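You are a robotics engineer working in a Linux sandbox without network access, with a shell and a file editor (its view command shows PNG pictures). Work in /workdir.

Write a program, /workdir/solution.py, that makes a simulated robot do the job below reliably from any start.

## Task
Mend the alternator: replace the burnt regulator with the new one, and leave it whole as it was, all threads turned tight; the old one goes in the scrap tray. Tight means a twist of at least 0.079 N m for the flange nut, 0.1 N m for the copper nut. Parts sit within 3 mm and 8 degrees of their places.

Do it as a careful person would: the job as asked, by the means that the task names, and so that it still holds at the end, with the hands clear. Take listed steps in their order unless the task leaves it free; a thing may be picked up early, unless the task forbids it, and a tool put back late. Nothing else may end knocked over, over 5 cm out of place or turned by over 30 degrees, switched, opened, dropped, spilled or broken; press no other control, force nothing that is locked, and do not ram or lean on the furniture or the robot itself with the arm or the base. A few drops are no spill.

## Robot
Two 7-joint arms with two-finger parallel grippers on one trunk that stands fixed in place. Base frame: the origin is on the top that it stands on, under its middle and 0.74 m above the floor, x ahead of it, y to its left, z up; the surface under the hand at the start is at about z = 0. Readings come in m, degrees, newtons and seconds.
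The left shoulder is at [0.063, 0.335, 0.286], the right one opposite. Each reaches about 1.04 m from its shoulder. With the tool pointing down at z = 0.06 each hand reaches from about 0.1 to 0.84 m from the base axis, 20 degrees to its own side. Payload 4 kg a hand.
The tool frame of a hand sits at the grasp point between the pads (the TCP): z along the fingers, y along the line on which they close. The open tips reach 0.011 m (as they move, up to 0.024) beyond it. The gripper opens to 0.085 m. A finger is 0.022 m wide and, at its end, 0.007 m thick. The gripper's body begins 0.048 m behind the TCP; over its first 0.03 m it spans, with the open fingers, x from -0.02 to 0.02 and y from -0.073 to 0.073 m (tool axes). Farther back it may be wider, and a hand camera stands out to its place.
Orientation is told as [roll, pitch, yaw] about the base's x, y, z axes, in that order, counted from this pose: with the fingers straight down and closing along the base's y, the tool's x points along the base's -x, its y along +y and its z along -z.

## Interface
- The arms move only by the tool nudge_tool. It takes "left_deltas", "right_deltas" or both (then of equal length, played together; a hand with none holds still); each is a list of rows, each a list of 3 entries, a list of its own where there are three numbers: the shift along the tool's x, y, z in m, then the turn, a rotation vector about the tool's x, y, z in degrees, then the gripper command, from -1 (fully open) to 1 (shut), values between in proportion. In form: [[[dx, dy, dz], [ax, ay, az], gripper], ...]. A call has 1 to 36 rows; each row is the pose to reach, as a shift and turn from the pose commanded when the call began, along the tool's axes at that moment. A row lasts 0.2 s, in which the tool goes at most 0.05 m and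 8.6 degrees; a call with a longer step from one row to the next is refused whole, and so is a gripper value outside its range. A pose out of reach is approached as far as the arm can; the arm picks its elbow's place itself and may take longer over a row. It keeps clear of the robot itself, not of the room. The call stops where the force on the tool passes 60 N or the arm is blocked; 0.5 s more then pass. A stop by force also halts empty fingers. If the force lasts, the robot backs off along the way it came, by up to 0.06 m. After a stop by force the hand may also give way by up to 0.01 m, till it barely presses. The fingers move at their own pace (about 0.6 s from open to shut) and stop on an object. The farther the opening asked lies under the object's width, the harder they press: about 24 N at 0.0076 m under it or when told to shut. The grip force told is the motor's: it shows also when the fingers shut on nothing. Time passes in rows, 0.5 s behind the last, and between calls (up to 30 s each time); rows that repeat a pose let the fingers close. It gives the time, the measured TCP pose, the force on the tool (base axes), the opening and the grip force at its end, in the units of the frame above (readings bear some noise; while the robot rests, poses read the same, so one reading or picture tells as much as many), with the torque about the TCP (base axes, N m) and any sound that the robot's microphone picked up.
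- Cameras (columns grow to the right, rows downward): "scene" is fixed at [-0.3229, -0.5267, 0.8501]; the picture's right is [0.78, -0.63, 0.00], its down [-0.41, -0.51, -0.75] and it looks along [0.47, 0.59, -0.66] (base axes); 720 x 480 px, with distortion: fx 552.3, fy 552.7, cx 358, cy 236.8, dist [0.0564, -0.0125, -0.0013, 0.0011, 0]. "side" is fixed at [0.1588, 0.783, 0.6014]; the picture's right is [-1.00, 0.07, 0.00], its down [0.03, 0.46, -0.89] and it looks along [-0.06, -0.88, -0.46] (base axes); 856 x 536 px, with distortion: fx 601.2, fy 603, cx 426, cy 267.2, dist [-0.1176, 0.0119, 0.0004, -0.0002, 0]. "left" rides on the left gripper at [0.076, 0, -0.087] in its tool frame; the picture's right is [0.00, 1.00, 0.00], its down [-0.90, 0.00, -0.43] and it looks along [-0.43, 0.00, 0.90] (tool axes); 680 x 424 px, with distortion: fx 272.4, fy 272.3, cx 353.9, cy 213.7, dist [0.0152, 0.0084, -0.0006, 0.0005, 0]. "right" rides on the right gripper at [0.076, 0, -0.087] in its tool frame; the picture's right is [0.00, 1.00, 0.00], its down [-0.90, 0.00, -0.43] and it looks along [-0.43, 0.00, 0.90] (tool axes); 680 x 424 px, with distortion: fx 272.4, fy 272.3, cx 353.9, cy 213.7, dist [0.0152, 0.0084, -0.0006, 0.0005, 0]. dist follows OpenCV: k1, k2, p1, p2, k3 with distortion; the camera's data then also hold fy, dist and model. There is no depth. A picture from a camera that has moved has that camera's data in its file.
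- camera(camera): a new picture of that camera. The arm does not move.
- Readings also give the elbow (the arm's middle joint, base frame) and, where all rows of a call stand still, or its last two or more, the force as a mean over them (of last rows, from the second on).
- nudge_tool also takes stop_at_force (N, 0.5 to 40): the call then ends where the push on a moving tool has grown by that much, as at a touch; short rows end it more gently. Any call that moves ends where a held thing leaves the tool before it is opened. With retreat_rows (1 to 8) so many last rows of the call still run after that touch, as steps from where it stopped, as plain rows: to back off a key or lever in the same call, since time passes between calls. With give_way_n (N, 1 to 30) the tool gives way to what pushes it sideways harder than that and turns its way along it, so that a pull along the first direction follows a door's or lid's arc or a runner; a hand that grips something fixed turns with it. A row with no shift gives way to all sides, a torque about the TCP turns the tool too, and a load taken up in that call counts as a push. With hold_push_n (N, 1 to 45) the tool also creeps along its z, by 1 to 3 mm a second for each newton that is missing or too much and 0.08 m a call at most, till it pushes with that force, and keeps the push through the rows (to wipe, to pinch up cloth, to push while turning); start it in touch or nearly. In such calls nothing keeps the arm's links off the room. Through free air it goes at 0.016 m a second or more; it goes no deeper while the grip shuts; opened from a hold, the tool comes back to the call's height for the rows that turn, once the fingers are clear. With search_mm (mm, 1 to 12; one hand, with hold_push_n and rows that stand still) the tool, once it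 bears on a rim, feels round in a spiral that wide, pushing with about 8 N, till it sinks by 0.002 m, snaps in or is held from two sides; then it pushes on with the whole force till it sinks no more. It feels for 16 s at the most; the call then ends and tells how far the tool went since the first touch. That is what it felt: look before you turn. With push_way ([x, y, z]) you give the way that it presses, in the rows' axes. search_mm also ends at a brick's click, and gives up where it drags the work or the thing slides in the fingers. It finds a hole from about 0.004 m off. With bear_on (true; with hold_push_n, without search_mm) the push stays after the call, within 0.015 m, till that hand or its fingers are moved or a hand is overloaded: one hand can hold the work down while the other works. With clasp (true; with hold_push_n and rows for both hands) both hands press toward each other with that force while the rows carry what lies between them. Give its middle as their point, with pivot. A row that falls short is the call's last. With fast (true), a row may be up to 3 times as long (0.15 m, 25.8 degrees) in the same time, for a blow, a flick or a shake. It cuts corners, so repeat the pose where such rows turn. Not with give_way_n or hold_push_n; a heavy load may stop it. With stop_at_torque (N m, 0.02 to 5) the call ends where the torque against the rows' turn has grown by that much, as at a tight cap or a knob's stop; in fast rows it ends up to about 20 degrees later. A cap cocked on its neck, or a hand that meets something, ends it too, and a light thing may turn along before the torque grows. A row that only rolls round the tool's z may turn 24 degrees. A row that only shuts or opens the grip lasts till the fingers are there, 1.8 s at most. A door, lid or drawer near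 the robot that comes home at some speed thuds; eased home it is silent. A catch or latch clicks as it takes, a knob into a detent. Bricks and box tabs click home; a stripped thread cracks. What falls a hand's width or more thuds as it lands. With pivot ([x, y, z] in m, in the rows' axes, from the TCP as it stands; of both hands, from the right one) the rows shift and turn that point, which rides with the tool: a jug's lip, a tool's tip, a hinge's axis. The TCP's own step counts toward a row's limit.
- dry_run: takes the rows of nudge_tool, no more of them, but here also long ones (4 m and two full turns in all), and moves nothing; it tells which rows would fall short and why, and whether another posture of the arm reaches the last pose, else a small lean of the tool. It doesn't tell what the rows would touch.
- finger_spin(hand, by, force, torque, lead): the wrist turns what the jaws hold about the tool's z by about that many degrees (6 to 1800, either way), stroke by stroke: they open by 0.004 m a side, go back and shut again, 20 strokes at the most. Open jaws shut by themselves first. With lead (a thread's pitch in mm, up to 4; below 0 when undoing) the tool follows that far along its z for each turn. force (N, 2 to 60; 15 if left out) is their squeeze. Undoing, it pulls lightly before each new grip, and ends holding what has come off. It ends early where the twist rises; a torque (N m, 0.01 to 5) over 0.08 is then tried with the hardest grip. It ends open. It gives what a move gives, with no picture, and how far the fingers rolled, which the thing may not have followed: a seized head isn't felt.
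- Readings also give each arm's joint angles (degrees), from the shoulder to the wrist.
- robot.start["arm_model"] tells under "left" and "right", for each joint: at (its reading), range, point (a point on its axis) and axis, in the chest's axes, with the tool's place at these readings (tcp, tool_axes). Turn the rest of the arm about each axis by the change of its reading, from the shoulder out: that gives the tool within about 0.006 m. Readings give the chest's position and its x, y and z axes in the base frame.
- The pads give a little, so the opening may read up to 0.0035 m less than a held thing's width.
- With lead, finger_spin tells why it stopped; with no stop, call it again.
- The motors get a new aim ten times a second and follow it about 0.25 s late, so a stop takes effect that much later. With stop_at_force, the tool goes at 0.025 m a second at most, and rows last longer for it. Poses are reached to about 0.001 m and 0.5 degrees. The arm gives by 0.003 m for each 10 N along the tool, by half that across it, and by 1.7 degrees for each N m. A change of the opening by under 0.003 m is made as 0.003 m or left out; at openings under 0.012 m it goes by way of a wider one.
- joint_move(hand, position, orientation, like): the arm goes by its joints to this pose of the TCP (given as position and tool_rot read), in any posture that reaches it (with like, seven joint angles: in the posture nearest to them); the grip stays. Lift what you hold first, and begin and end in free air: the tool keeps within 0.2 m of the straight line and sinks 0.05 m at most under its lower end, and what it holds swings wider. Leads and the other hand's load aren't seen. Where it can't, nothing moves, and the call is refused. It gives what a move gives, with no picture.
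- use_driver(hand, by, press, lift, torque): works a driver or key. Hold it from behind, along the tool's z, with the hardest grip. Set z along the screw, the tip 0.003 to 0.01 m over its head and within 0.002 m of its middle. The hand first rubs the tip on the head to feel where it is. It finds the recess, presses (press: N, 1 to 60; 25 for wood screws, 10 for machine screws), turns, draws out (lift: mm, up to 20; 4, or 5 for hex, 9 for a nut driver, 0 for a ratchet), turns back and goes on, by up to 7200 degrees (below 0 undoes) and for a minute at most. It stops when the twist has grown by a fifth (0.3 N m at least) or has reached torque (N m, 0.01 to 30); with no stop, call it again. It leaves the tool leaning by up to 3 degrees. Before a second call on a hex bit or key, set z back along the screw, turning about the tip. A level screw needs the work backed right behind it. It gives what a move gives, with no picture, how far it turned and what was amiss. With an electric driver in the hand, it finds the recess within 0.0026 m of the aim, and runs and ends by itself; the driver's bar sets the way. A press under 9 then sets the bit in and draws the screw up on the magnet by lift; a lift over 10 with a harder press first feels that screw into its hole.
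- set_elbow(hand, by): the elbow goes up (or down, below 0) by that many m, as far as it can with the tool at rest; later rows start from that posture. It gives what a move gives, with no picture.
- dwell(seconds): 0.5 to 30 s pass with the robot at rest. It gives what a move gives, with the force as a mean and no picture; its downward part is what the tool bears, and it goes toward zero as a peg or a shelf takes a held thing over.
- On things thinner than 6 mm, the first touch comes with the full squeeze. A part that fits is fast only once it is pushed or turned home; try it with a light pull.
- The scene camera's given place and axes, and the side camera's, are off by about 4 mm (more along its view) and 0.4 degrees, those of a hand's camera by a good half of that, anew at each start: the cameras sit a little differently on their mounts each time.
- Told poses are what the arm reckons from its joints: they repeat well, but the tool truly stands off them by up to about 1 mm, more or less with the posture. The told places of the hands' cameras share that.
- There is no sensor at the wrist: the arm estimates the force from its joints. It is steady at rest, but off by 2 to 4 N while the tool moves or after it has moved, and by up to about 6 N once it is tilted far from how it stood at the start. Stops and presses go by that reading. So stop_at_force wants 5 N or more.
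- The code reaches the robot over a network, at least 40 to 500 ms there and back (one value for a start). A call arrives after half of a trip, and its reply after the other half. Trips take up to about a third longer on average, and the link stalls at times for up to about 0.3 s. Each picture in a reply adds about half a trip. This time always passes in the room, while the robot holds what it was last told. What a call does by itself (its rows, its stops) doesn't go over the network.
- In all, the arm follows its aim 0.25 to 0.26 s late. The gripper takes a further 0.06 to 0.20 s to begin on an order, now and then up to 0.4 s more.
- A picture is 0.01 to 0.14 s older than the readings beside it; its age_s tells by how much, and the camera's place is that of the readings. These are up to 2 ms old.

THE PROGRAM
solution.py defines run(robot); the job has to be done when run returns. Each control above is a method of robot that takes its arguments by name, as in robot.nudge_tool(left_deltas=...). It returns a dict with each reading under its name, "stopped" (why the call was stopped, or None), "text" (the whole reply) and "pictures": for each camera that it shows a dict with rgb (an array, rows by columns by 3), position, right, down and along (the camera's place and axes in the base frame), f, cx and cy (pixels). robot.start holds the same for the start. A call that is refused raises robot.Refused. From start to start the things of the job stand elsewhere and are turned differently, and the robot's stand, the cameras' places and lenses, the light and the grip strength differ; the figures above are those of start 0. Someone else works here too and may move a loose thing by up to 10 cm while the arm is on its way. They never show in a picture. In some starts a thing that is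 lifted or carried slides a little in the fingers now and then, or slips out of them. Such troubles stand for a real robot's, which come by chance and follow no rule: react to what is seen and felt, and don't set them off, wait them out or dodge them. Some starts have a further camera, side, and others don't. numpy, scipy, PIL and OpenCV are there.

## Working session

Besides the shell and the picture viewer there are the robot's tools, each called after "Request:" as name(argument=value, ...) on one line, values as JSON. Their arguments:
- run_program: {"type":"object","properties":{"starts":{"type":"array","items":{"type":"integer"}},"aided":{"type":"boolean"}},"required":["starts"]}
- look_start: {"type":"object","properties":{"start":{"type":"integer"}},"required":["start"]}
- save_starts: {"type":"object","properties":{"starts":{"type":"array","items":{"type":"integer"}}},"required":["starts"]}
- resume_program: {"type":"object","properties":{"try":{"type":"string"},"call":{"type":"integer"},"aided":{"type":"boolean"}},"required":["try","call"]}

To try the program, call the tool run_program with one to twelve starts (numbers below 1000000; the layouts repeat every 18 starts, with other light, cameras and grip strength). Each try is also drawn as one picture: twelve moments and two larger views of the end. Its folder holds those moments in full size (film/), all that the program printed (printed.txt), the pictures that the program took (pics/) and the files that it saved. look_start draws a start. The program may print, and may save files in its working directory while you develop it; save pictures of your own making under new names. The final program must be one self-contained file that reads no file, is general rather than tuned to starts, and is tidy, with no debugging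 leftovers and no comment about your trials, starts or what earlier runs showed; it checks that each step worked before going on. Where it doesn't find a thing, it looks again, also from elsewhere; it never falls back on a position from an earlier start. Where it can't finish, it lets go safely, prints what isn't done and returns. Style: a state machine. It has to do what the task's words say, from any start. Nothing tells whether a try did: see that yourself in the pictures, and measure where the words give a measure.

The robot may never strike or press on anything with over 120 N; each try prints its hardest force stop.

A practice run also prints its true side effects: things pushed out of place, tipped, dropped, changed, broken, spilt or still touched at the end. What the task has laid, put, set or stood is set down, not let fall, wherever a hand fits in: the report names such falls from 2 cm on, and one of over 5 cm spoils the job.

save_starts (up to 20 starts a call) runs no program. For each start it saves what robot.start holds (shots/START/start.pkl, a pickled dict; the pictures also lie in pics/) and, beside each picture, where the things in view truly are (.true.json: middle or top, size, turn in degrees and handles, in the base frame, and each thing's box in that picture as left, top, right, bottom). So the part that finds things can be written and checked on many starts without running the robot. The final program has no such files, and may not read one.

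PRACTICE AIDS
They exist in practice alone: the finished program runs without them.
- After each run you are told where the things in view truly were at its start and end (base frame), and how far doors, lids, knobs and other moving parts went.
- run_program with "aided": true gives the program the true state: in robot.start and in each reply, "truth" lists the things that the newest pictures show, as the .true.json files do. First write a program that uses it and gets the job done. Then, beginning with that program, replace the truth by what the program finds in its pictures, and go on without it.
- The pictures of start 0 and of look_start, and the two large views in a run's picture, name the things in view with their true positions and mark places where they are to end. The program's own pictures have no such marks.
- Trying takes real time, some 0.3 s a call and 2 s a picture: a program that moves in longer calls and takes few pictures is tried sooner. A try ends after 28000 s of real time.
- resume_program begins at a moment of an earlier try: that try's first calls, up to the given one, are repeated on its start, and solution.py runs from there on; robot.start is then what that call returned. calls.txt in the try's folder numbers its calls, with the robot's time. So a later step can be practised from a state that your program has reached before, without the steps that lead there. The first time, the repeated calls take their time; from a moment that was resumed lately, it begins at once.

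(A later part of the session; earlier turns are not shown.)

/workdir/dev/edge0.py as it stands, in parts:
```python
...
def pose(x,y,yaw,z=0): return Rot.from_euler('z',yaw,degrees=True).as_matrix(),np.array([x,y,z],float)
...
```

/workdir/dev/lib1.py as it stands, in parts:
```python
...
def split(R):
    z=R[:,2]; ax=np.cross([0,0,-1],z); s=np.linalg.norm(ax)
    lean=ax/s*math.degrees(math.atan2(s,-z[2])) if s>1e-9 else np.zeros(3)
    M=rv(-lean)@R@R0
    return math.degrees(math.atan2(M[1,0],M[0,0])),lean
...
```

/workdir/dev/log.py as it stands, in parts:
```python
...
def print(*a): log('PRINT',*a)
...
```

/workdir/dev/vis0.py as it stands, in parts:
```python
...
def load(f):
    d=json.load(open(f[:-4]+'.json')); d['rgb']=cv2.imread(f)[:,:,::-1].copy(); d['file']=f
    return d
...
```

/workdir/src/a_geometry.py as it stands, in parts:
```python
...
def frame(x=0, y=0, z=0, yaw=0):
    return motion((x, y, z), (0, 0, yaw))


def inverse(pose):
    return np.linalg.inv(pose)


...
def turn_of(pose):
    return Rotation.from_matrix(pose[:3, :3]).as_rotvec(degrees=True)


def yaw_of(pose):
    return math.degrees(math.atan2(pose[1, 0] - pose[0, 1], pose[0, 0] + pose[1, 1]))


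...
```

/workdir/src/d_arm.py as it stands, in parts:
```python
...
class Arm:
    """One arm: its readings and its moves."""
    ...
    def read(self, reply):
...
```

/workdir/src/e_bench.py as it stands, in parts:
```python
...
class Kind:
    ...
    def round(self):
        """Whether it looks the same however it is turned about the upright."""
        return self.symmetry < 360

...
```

```bash
cd /workdir; cat > tmp/x.py <<'EOF'
exec(open('/workdir/dev/h.py').read())
import pickle
for run,ns in(('055_start178',(227,233,235)),):
    D=pickle.load(open('runs/%s/pics.pkl'%run,'rb'))
    for d in D:
        if d['n'] in ns or d['n']<150:
            t=[t for t in d['truth'] or [] if t['name']==d['part']]
            print(d['n'],d['state'],d['part'],d['hand'][:3,3],round(yaw_of(d['hand']),1),'err',d['error'][:3,3],turn_of(d['error']),'alt',None if d['alt'] is None else d['alt'][:2,3],[x['centre'] for x in t], None if d['grip'] is None else d['grip'][:3,3])
EOF
python3 tmp/x.py | cut -c1-230; grep -n "sight" runs/055_start178/log.txt | head -8 | cut -c1-150
```

```text
6 SURVEY None [328.07 169.95 380.72] -90.0 err [0. 0. 0.] [0. 0. 0.] alt None [] None
9 SURVEY None [ 303.4  -205.46  380.58] -90.1 err [0. 0. 0.] [0. 0. 0.] alt None [] None
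12 SURVEY None [ 118.49 -225.54  380.2 ] -90.0 err [0. 0. 0.] [0. 0. 0.] alt None [] None
15 SURVEY None [167.7   99.51 380.71] -90.0 err [0. 0. 0.] [0. 0. 0.] alt None [] None
18 SURVEY None [143.83  85.72 270.26] -70.6 err [0. 0. 0.] [0. 0. 0.] alt [151.  72.] [] None
21 SURVEY None [140.92  58.18 220.48] 49.6 err [0. 0. 0.] [0. 0. 0.] alt [151.  72.] [] None
24 SURVEY None [144.11  85.44 220.  ] -70.3 err [0. 0. 0.] [0. 0. 0.] alt [151.  72.] [] None
27 SURVEY None [166.26  69.06 220.33] 169.4 err [0. 0. 0.] [0. 0. 0.] alt [151.  72.] [] None
57 TAKE_OFF copper nut [185.42  98.1  219.79] 30.1 err [ 1.5  -0.49 -1.35] [-0.02 -0.24 -0.19] alt [151.44  70.78] [[0.187, 0.101, 0.197]] [ 0.   0.  26.5]
63 PUT_ASIDE copper nut [277.98 186.58  72.52] -30.0 err [ 1.5  -0.49 -1.35] [-0.02 -0.24 -0.19] alt [151.44  70.78] [[0.281, 0.186, 0.005]] [ 0.   0.  26.5]
74 PUT_ASIDE insulating bush [282.31 -13.11  70.07] -75.1 err [ 1.5  -0.49 -1.35] [-0.02 -0.24 -0.19] alt [151.44  70.78] [[0.283, -0.013, 0.006]] [ 0.2  -0.34 25.8 ]
104 TAKE_OFF flange nut [124.34 107.79 205.71] 29.9 err [ 1.5  -0.49 -1.35] [-0.02 -0.24 -0.19] alt [151.06  70.57] [[0.125, 0.11, 0.183], [0.124, 0.03, 0.165]] [ 0.   0.  26.5]
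110 PUT_ASIDE flange nut [ 90.51 -84.49  70.76] -104.9 err [ 2.57  0.89 -0.69] [-0.02 -0.24 -0.19] alt [151.06  70.57] [[0.091, -0.086, 0.004], [0.124, 0.03, 0.165]] [ 0.   0.  26.5]
140 TAKE_OFF flange nut [123.99  28.29 206.06] 29.8 err [ 2.57  0.89 -0.69] [-0.02 -0.24 -0.19] alt [151.38  70.58] [[0.091, -0.086, 0.004], [0.125, 0.031, 0.182]] [ 0.   0.  26.5]
146 PUT_ASIDE flange nut [ 42.2  -96.23  70.56] -89.9 err [ 2.62  1.21 -0.54] [-0.02 -0.24 -0.19] alt [151.38  70.58] [[0.091, -0.086, 0.004], [0.042, -0.096, 0.004]] [ 0.   0.  26.5]
227 FIT slip ring guard [152.51  68.78 196.21] -0.2 err [ 2.62  1.21 -0.54] [-0.02 -0.24 -0.19] alt [151.38  70.58] [[0.15, 0.071, 0.172]] [ 2.13  0.   35.4 ]
233 FIT slip ring guard [153.9   68.69 214.4 ] 1.2 err [ 2.62  1.21 -0.54] [-0.02 -0.24 -0.19] alt [151.38  70.58] [[0.152, 0.07, 0.146]] [ 3.41  0.03 34.84]
235 CENTRE slip ring guard [153.91  68.69 214.39] 1.2 err [ 2.62  1.21 -0.54] [-0.02 -0.24 -0.19] alt [151.38  70.58] [[0.152, 0.07, 0.146]] [ 3.41  0.03 34.84]
56:    sight copper nut 0.0 1.63 vs guess [-2.6  0.4  0.  -0.   0.   0. ] vs true [ 0.1 -0.7  1.3  0. ] tilt 0
63:    sight copper nut 0.0 1.85 vs guess [-0.4  2.1  0.   0.   0.  -0. ] vs true [-0.6  0.5  0.   0. ] tilt 0
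75:    sight insulating bush 0.0 1.90 vs guess [-0.6 -0.9  0.   0.   0.  -0. ] vs true [0.3 0.4 0.  0. ] tilt 0
106:    sight flange nut 0.0 1.64 vs guess [-1.9 -0.2  0.   0.   0.   0. ] vs true [ 0.  -0.6  0.2  0. ] tilt 0
113:    sight flange nut 0.0 1.05 vs guess [0.8 0.9 0.  0.  0.  0. ] vs true [0.1 2.2 0.  0. ] tilt 0
144:    sight flange nut 0.0 1.71 vs guess [-0.6  0.3  0.  -0.   0.  -0. ] vs true [-0.4 -2.3  1.6  0. ] tilt 0
151:    sight flange nut 0.0 1.41 vs guess [1.2 1.1 0.  0.  0.  0. ] vs true [-0.1  0.5  0.   0. ] tilt 0
163:    sight alternator cover 0.0 1.46 vs guess [-2.6  1.5  0.   0.   0.   0.1] vs true [-3.  -1.5  0.   0.1] tilt 0
```

```bash
cd /workdir; cat > tmp/x.py <<'EOF'
exec(open('/workdir/dev/h.py').read())
import pickle,re
for run in sorted(glob.glob('runs/055_*'))+['runs/051_start158']+sorted(glob.glob('runs/032_*'))[:8]:
    if not os.path.exists(run+'/pics.pkl'): continue
    D=pickle.load(open(run+'/pics.pkl','rb')); H={}
    for l in open(run+'/log.txt'):
        m=re.match(r'  (\d+) \[\d+\] l \d+ \[(.*?)\]',l)
        if m: H[int(m[1])]=frame(*map(float,m[2].split()))
    X=np.array([np.r_[(inverse(H[d['n']-1])@d['hand'])[:3,3],turn_of(inverse(H[d['n']-1])@d['hand'])] for d in D if d['side']=='left' and d['n']-1 in H][:25])
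    print(run[5:],'mount',D[0]['mount'][:3,3],turn_of(D[0]['mount']),'hand-reading',np.median(X,0),'sd',X.std(0)[:3])
EOF
python3 tmp/x.py | cut -c1-230; python3 - <<'EOF'
exec(open('/workdir/dev/h.py').read())
import pickle
for f in sorted(glob.glob('/workdir/shots/*/start.pkl'))[:12]:
    s=pickle.load(open(f,'rb'))
    class R: start=s
    a=Arm(R,'left'); print(f.split('/')[-2],a.mount[:3,3],turn_of(a.mount),a.pose[:3,3],s['pictures']['left'].get('age_s'))
EOF
```

```text
055_start168 mount [76.4  -0.68 87.3 ] [ 113.17 -113.16  -25.79] hand-reading [-1.27  0.67 -0.28 -0.17 -0.13  0.03] sd [0.54 0.65 0.17]
055_start169 mount [76.4 -0.7 86.9] [ 113.27 -112.98  -25.38] hand-reading [-1.54  1.48  0.42  0.17  0.13 -0.01] sd [0.6  0.72 0.19]
055_start175 mount [75.2 -0.6 87.3] [ 113.15 -113.03  -25.56] hand-reading [ 0.85  1.55 -0.22  0.12 -0.06 -0.06] sd [0.67 0.52 0.18]
055_start178 mount [76.35  1.17 87.06] [ 113.08 -113.22  -25.59] hand-reading [ 0.01 -1.7   0.15  0.03  0.02  0.03] sd [0.94 0.51 0.25]
051_start158 mount [76.7   0.67 87.2 ] [ 113.02 -113.26  -25.58] hand-reading [-0.67 -1.57 -0.01  0.1   0.02  0.05] sd [0.76 0.6  0.16]
032_start123 mount [76.4  0.8 87. ] [ 113.12 -113.26  -25.72] hand-reading [-0.52 -1.91  0.21 -0.11 -0.09 -0.  ] sd [0.64 0.63 0.17]
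032_start124 mount [74.8  0.  87.4] [ 113.25 -113.14  -25.58] hand-reading [ 1.27  0.41 -0.21 -0.1   0.02  0.01] sd [0.35 0.47 0.15]
032_start125 mount [76.65  0.67 87.13] [ 113.23 -113.11  -25.66] hand-reading [-0.43 -1.54  0.11 -0.03 -0.06  0.02] sd [0.65 0.57 0.2 ]
032_start126 mount [74.85  0.46 87.47] [ 113.22 -113.08  -25.42] hand-reading [ 1.17 -0.23 -0.14  0.14  0.1  -0.04] sd [0.47 0.56 0.18]
032_start127 mount [74.55 -0.45 87.53] [ 113.17 -113.1   -25.67] hand-reading [ 1.19  1.39 -0.47  0.02 -0.09 -0.03] sd [0.5  0.74 0.17]
032_start128 mount [74.9  -0.62 87.3 ] [ 113.11 -113.07  -25.57] hand-reading [ 1.1   1.83 -0.09  0.09 -0.12  0.02] sd [0.57 0.72 0.19]
032_start129 mount [75.3  0.5 87.1] [ 113.16 -113.17  -25.62] hand-reading [ 1.03 -0.53  0.1  -0.09 -0.03  0.04] sd [0.7  0.51 0.13]
032_start130 mount [75.4 -0.8 87.3] [ 113.1  -113.05  -25.6 ] hand-reading [-0.18  1.94 -0.17  0.09 -0.08 -0.01] sd [0.73 0.72 0.15]
0 [76.6  -0.13 87.3 ] [ 113.2  -113.16  -25.61] [348.4 141.4 458.2] 0.022
1 [75.25  0.92 87.37] [ 113.1  -113.11  -25.68] [273.2 258.6 472.7] 0.081
10 [74.75  0.37 87.13] [ 113.12 -113.22  -25.61] [440.7 318.5 368. ] 0.03
11 [76.6  0.5 87.5] [ 113.18 -113.07  -25.57] [276.6 255.3 445.5] 0.04
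12 [75.55 -1.07 87.23] [ 113.14 -113.15  -25.59] [373.2  44.4 468.6] 0.026
13 [76.4  0.  87.5] [ 113.1  -113.14  -25.64] [346.3 147.1 461.5] 0.023
14 [75.75  1.18 87.37] [ 113.24 -113.1   -25.66] [281.9 248.7 431.6] 0.046
15 [75.1 -0.4 87. ] [ 113.26 -113.11  -25.63] [355.3 292.2 382.4] 0.132
16 [74.85 -0.6  87.13] [ 113.31 -113.22  -25.66] [441.5 374.4 416.9] 0.023
17 [75.5  1.  87.4] [ 113.26 -113.09  -25.59] [356.5 120.1 402.4] 0.04
2 [74.75  1.1  86.93] [ 113.13 -113.17  -25.6 ] [392.8 438.7 409.7] 0.045
3 [76.29  0.99 87.37] [ 113.13 -113.16  -25.56] [270.9 261.4 471.6] 0.042
```

```bash
cd /workdir && cp bak/src_054/*.py src/ && cmp solution.py bak/solution_054.py && echo same && wc -l solution.py && python3 -c "import ast;ast.parse(open('solution.py').read());print('parses')" && grep -n "open(\|pickle\|truth\|imwrite\|\.save" solution.py | head; ls
```

```text
same
2004 solution.py
parses
bak
dev
pics
runs
shots
solution.py
src
start0
tmp
```

```bash
cd /workdir && sed -n 1,420p solution.py
```

```text
"""Mend the alternator: take it apart, swap the regulator and build it up again.

Lengths are millimetres and angles degrees; poses are 4 x 4 matrices in the base frame.
A hand's frame has its origin at the TCP, z up along the fingers and x toward its camera.
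A part's frame has its origin in the part's underside.
"""
import collections
import copy
import enum
import itertools
import math
from dataclasses import dataclass, field, replace
from functools import cache, cached_property

import cv2
import numpy as np
from scipy.ndimage import binary_dilation, gaussian_filter
from scipy.optimize import least_squares
from scipy.spatial import ConvexHull
from scipy.spatial.transform import Rotation


class Trouble(Exception):
    """A step has not worked."""


class NoWay(Trouble):
    """The arm cannot get to a pose."""


# ---------------------------------------------------------------------------- geometry

def wrap(angle):
    return (angle + 180) % 360 - 180


def motion(shift=(0, 0, 0), turn=(0, 0, 0)):
    pose = np.eye(4)
    pose[:3, :3] = Rotation.from_rotvec(turn, degrees=True).as_matrix()
    pose[:3, 3] = shift
    return pose


def frame(x=0, y=0, z=0, yaw=0):
    return motion((x, y, z), (0, 0, yaw))


def inverse(pose):
    return np.linalg.inv(pose)


def apply(pose, points):
    return np.asarray(points) @ pose[:3, :3].T + pose[:3, 3]


def turn_of(pose):
    return Rotation.from_matrix(pose[:3, :3]).as_rotvec(degrees=True)


def yaw_of(pose):
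    return math.degrees(math.atan2(pose[1, 0] - pose[0, 1], pose[0, 0] + pose[1, 1]))


def lean_of(pose):
    return turn_of(pose @ frame(yaw=-yaw_of(pose)))


def angle_of(pose):
    return float(np.linalg.norm(turn_of(pose)))


def raised(pose, by):
    return frame(z=by) @ pose


def at_height(pose, z):
    return raised(pose, z - pose[2, 3])


def apart(one, other):
    """The level distance between two poses."""
    return math.dist(one[:2, 3], other[:2, 3])


def circle(x, y, radius, count, start=0, end=360):
    angles = np.radians(np.linspace(start, end, count, endpoint=end - start < 360))
    return np.c_[x + radius * np.cos(angles), y + radius * np.sin(angles)]


def level(outline, z):
    return np.c_[outline, np.full(len(outline), float(z))]


def lattice(*axes):
    return np.stack(np.meshgrid(*axes, indexing="ij"), -1).reshape(-1, len(axes))


def rectangle(xs, ys):
    return lattice(xs, ys)[[0, 1, 3, 2, 0]]


def between(start, end, spacing):
    count = max(1, int(np.linalg.norm(np.subtract(end, start)) / spacing))
    return np.linspace(start, end, 2 * count + 1)[1::2]


class Solid:
    """A convex body, spanned by its corners."""

    def __init__(self, corners):
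        self.corners = np.asarray(corners, float)
        self.hull = ConvexHull(self.corners)
        planes = np.unique(self.hull.equations.round(4) + 0.0, axis=0).astype(np.float32)
        self.normals, self.offsets = planes[:, :3], planes[:, 3]

    def moved(self, pose):
        return Solid(apply(pose, self.corners))

    def gap(self, points):
        """How far the points at least lie outside."""
        return (points @ self.normals.T + self.offsets).max(-1)

    def blocks(self, eye, points, swell=0.0):
        """Whether the body, swollen by so much, stands between the eye and each point."""
        height = (self.normals @ eye + self.offsets - swell).astype(np.float32)
        climb = (points - eye).astype(np.float32) @ self.normals.T
        crossing = -height / np.where(climb == 0, 1e-9, climb)
        enter = np.where(climb < 0, crossing, 0).max(-1)
        leave = np.where(climb >= 0, crossing, 1).min(-1)
        return np.maximum(enter, 0) < np.minimum(leave, 1)

    def skin(self, spacing):
        pairs = {tuple(sorted(pair)) for face in self.hull.simplices
                 for pair in itertools.combinations(face, 2)}
        lines = [between(self.corners[a], self.corners[b], spacing) for a, b in pairs]
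        return np.vstack([self.corners, *lines])


def box(xs, ys, zs):
    return Solid(lattice(xs, ys, zs))


def column(outline, bottom, top):
    return Solid(np.vstack([level(outline, bottom), level(outline, top)]))


class Shape:
    """How a thing looks: the solids that hide things, and the edges that show."""

    def __init__(self, spacing=1.5):
        self.spacing, self.pose = spacing, np.eye(4)
        self.solids, self.barrels, self.points, self.tangents = [], [], [], []

    def line(self, *corners):
        for start, end in zip(corners, corners[1:]):
            points, way = between(start, end, self.spacing), np.subtract(end, start)
            self.points.extend(points)
            self.tangents.extend([way / np.linalg.norm(way)] * len(points))
        return self

    def ring(self, x, y, radius, z):
        count = max(16, int(2 * math.pi * radius / self.spacing))
        self.points.extend(level(circle(x, y, radius, count), z))
        self.tangents.extend(level(circle(0, 0, 1, count, 90, 450), 0))
        return self

    def cylinder(self, x, y, radius, bottom, top):
        self.solids.append(column(circle(x, y, radius, 20), bottom, top))
        self.barrels.append((x, y, radius, bottom, top))
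        return self.ring(x, y, radius, bottom).ring(x, y, radius, top)

    def prism(self, outline, bottom, top):
        self.solids.append(column(outline, bottom, top))
        for corner in outline:
            self.line((*corner, bottom), (*corner, top))
        closed = [*outline, outline[0]]
        return self.line(*level(closed, bottom)).line(*level(closed, top))

    def block(self, xs, ys, zs):
        return self.prism(rectangle(xs, ys)[:4], *zs)

    def moved(self, pose):
        shape = copy.copy(self)
        shape.pose = pose @ self.pose
        return shape

    @property
    def outline(self):
        return apply(self.pose, self.points)

    @property
    def middle(self):
        return np.array([0, 0, self.outline[:, 2].max() / 2])

    @property
    def radius(self):
        return np.linalg.norm(self.outline[:, :2], axis=1).max()

    def edges(self, eye):
        """Points on the edges that are seen from the eye, and the edges' ways there."""
        eye, up = apply(inverse(self.pose), eye), self.pose[2, :3]
        sides = Shape(self.spacing)
        for x, y, radius, bottom, top in self.barrels:
            toward = math.degrees(math.atan2(eye[1] - y, eye[0] - x))
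            aside = math.degrees(math.acos(min(1, radius / math.dist(eye[:2], (x, y)))))
            for spot in circle(x, y, radius, 2, toward - aside, toward + aside):
                sides.line((*spot, bottom), (*spot, top))
        points = np.array(self.points + sides.points)
        shown = np.ones(len(points), bool)
        for solid in self.solids:
            shown &= ~solid.blocks(eye, points + 0.3 * up, swell=-0.1)
        tangents = np.array(self.tangents + sides.tangents)
        return apply(self.pose, points[shown]), tangents[shown] @ self.pose[:3, :3].T


# ---------------------------------------------------------------------------- the things

STUDS = ((-26.4, 39.9), (-26.4, -39.9))
TERMINAL = (34.6, 30.0)
COVER_SEAT, COVER_TOP, HUB_TOP = 129.0, 161.0, 134.0
COVER_SLOTS = (10, -10, -30, -50, -70, -90, -150, -170, 170, 150, 95, 75)
COVER_LABEL = (21.2, 46.2)
TRAY_FLOOR, TRAY_RIM = 4.0, 30.0
LEAFLET_FRONT, LEAFLET_HEIGHT, LEAFLET_SLOPE = -96.5, 265.0, 0.6


def with_slots(shape, z):
    for yaw, side in itertools.product(COVER_SLOTS, (-1, 1)):
        shape.line(*apply(frame(yaw=yaw), [(25, 1.9 * side, z), (53, 3.2 * side, z)]))
    return shape


def cover_shape(z=0.0):
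    shape = Shape(2.5).cylinder(0, 0, 64.3, z, z + 32).cylinder(0, 0, 13.6, z + 32, z + 48)
    return with_slots(shape, z + 32)


def hollow_cover_shape():
    shape = Shape(2.5).cylinder(0, 0, 13.6, 32, 48).ring(0, 0, 64.3, 0).ring(0, 0, 64.3, 32).ring(0, 0, 62, 0)
    outer, inner = (circle(0, 0, radius, 21, 0, 359) for radius in (64.3, 62))
    shape.barrels.append((0, 0, 64.3, 0, 32))
    shape.solids.append(column(outer, 30, 32))
    shape.solids.extend(column([*outer[k:k + 2], *inner[k:k + 2]], 0, 32) for k in range(20))
    return with_slots(shape, 30)


def nut_shape(flange, flats, bore, x=0.0, y=0.0, z=0.0, shape=None):
    shape = (shape or Shape(1.0)).ring(x, y, flange / 2, z + 0.6)
    shape.solids.append(column(circle(x, y, flats / 2, 12), z, z + 8.8))
    return shape.ring(x, y, flats / 2 - 0.1, z + 8.8).ring(x, y, bore / 2 + 0.15, z + 8.8)


def lying_nut_shape(flange, flats, bore, on_flat):
    shape = Shape(1.0).cylinder(0, 0, flange / 2, 0, 1.2)
    if on_flat:
        shape.prism(circle(0, 0, 0.565 * flats, 6, 30, 390), 1.2, 8.6)
    else:
        shape.cylinder(0, 0, 0.53 * flats, 1.2, 8.6)
    return shape.ring(0, 0, bore / 2 + 0.15, 0).ring(0, 0, bore / 2 + 0.15, 8.6)


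def bush_shape():
    return Shape(1.0).cylinder(0, 0, 10.4, 0, 11.7).ring(0, 0, 4.4, 0).ring(0, 0, 4.4, 11.7)


def whole_shape():
    """The alternator's top with all parts on it."""
    shape = cover_shape(COVER_SEAT).cylinder(*TERMINAL, 10.4, COVER_TOP, COVER_TOP + 11.7)
    for stud in STUDS:
        nut_shape(14, 10, 6, *stud, COVER_TOP, shape)
    return nut_shape(17, 13, 8, *TERMINAL, COVER_TOP + 12, shape)


def regulator_shape():
    shape = (Shape().block((-17.6, 8.4), (-21.6, 21.6), (0, 16.3))
             .block((-29, -16), (-10.5, 10.5), (2, 13))
             .block((8.6, 16.5), (-7, 7), (2, 18))
             .block((-4.8, 4.8), (-34, 34), (0, 8.8)))
    for _, y in STUDS:
        shape.cylinder(0, y, 6.4, 0, 24).ring(0, y, 3.5, 0).ring(0, y, 3.5, 24)
    for y in np.arange(-3, 4) * 6.0:
        shape.line(*level(rectangle((-16, 6.5), (y - 0.8, y + 0.8)), 21.6))
    return shape


def guard_shape():
    outer, inner = (circle(0, 0, radius, 11, -115, 115) for radius in (12.4, 8.1))
    lid = np.vstack([outer, [(-17.5, 6.2), (-17.5, -6.2)]])
    shape = Shape().line(*level([*lid, lid[0]], 23)).line(*level([*lid[-3:], lid[0]], 20))
    shape.line(*level([*outer, *inner[::-1], outer[0]], 0))
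    for corner in (*outer[[0, -1]], *inner[[0, -1]]):
        shape.line((*corner, 0), (*corner, 20))
    shape.barrels.append((0, 0, 12.4, 0, 23))
    shape.solids.append(column(lid, 20, 23))
    shape.solids.extend(column([*outer[k:k + 2], *inner[k:k + 2]], 0, 23) for k in range(10))
    return shape


def on_leaflet(spots):
    y, z = np.array(spots, float).T
    return np.c_[LEAFLET_FRONT + LEAFLET_SLOPE * z, y, z]


ALTERNATOR_SOLIDS = (box((-76, 76), (-101, 101), (0, 12)), column(circle(0, 0, 67, 16), 0, 178),
                     column(circle(*TERMINAL, 11, 8), 0, 188),
                     *(column(circle(0, y, 13, 8), 0, 63) for y in (-80, -68, 68, 80)))
STUD_SOLIDS = (*(column(circle(*stud, 4, 8), 0, 173) for stud in STUDS),
               column(circle(*TERMINAL, 5, 8), 0, 188), column(circle(*TERMINAL, 9, 8), 0, COVER_TOP),
               column(circle(0, 0, 8, 8), 0, 156))
BOLT_SOLIDS = tuple(column(circle(*spot, 8, 8), 0, 21) for spot in lattice((-60, 60), (-85, 85)))
TRAY_WALLS = tuple([box((56 * side, 61 * side), (-81, 81), (0, TRAY_RIM)) for side in (-1, 1)]
                   + [box((-61, 61), (76 * side, 81 * side), (0, TRAY_RIM)) for side in (-1, 1)])
TRAY_SOLID = box((-61, 61), (-81, 81), (0, TRAY_RIM))
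LEAFLET_SOLID = Solid([(x, y, z) for y in (-211, 211) for x, z in (
    (LEAFLET_FRONT, 0), (LEAFLET_FRONT + LEAFLET_SLOPE * LEAFLET_HEIGHT, LEAFLET_HEIGHT),
    (97, LEAFLET_HEIGHT), (97, 0))])
WALL_SOLID = box((0, 60), (-900, 900), (0, 1000))
POST_SOLIDS = (column(circle(0, 0, 50, 12), 0, 75), box((-112, 74), (-28, 28), (65, 105)),
               column(circle(-73, 0, 37, 8), 70, 125),
               Solid(np.vstack([level(circle(4, 0, 25, 8), 100),
                                level(circle(-186, 0, 25, 8), 800)])))


def finger_reach(opening):
    """How far the fingertips stand beyond the TCP."""
    return 24 - 57 + math.sqrt(57 ** 2 - (opening / 2 - 5) ** 2)


def finger_solids(opening):
    tip, solids = -finger_reach(opening), [box((-20, 20), (-22, 22), (48, 90))]
    for side in (-1, 1):
        inner = opening / 2 * side
        solids += [box((-11, 11), (inner, inner + 7.5 * side), (tip, tip + 38)),
                   box((-11, 11), (inner + 5 * side, inner + 15 * side), (tip + 17, tip + 45)),
                   Solid(np.vstack([
                       lattice((-19, 19), (inner + 4 * side, inner + 30 * side), (tip + 38,)),
                       lattice((-19, 19), (10 * side, 73 * side), (74, 88))]))]
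    return solids


WRIST_SOLIDS = (column(circle(0, 0, 43, 10), 88, 330), box((57, 103), (-22, 22), (77, 120)),
                box((30, 93), (-48, 48), (136, 168)), box((-58, -35), (-21, 21), (84, 126)))


# ---------------------------------------------------------------------------- colours

def ramp(values, low, high):
    return np.clip((values - low) / (high - low), 0, 1)


def dark(r, g, b):
    return 1 - ramp(np.maximum(np.maximum(r, g), b), 0.4, 0.55)


def brown(r, g, b):
    return ramp(-abs((r - b) / (r + 0.1) - 0.25), -0.19, -0.11) * dark(r, g, b)


def red(r, g, b):
    return ramp((r - np.maximum(g, b)) / (r + 0.1), 0.12, 0.3) * ramp((b - g) / (r + 0.1), -0.2, -0.1)


def yellow(r, g, b):
    return ramp((g - b) / (r + 0.1), 0.2, 0.35)


def copper(r, g, b):
    warm = ramp((r - g) / (r + 0.1), 0.06, 0.16) * ramp((g - b) / (r + 0.1), 0.04, 0.1)
    return warm * (1 - yellow(r, g, b))


def grey(r, g, b):
    return (1 - ramp(np.ptp([r, g, b], axis=0) / (g + 0.1), 0.15, 0.35)) * ramp(g, 0.2, 0.35)


def blue(r, g, b):
    return ramp((b - np.maximum(r, g)) / (b + 0.1), 0.08, 0.2)


def teal(r, g, b):
    return ramp((np.minimum(g, b) - r) / (g + 0.1), 0.2, 0.35)


@dataclass
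class Pattern:
    """Spots of a thing that have a colour, and spots about it that have not."""
    colour: object
    inside: np.ndarray
    outside: np.ndarray
    blur: float
    step: float
    yaws: tuple = (0,)


COVER_PATTERN = Pattern(
    dark, level(np.vstack([circle(0, 0, 18, 6), circle(0, 0, 40, 10), circle(0, 0, 58, 20)]), COVER_TOP),
    level(circle(0, 0, 74, 24), COVER_TOP), 3, 4)
LEAFLET_PATTERN = Pattern(
    red, on_leaflet([(163, 180), (140, 170), (112, 175), (18, 173), (-12, 169), (18, 97), (-12, 93),
                     (152, 96), (124, 91), (24, 32), (2, 23), (-22, 28), (-94, 64), (-94, 22),
                     (-172, 64), (-172, 22)]),
    on_leaflet([(190, 185), (70, 178), (-55, 175), (70, 100), (-55, 100), (190, 100), (70, 28),
                (-62, 35), (-133, 42), (-200, 42), (140, 148), (2, 146), (-133, 90), (140, 65)]),
    3, 10, tuple(range(-60, 61, 4)))
WALL_PATTERN = Pattern(
    teal, level(lattice((4, 12, 30), range(-380, -200, 20)), 0),
    level(lattice((-4, -12, -30), range(-380, -200, 20)), 0), 1, 10)
TRAY_PATTERN = Pattern(
    yellow, level(lattice((-48, -24, 0, 24, 48), (-68, -34, 0, 34, 68)), 20),
    level(np.vstack([lattice((-70, 70), range(-70, 71, 28)), lattice(range(-50, 51, 25), (-90, 90))]), 20),
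    3, 10, tuple(range(-90, 90, 6)))
REGULATOR_PATTERN = Pattern(
    blue, np.vstack([level(lattice((-15, -4, 7), (-19, -9, 0, 9, 19)), 14),
                     level(lattice((-26, -21), (-7, 0, 7)), 12), [(12, 0, 16)],
                     level(lattice((-2, 2), (-31, -26, 26, 31)), 8)]),
    level([(-35, 0), (22, 0), *lattice((-25, 15), (-17, 17)), *lattice((-14, 12), (-30, 30)),
           (0, -50), (0, 50)], 8),
    1, 6, tuple(range(-180, 180, 10)))
```

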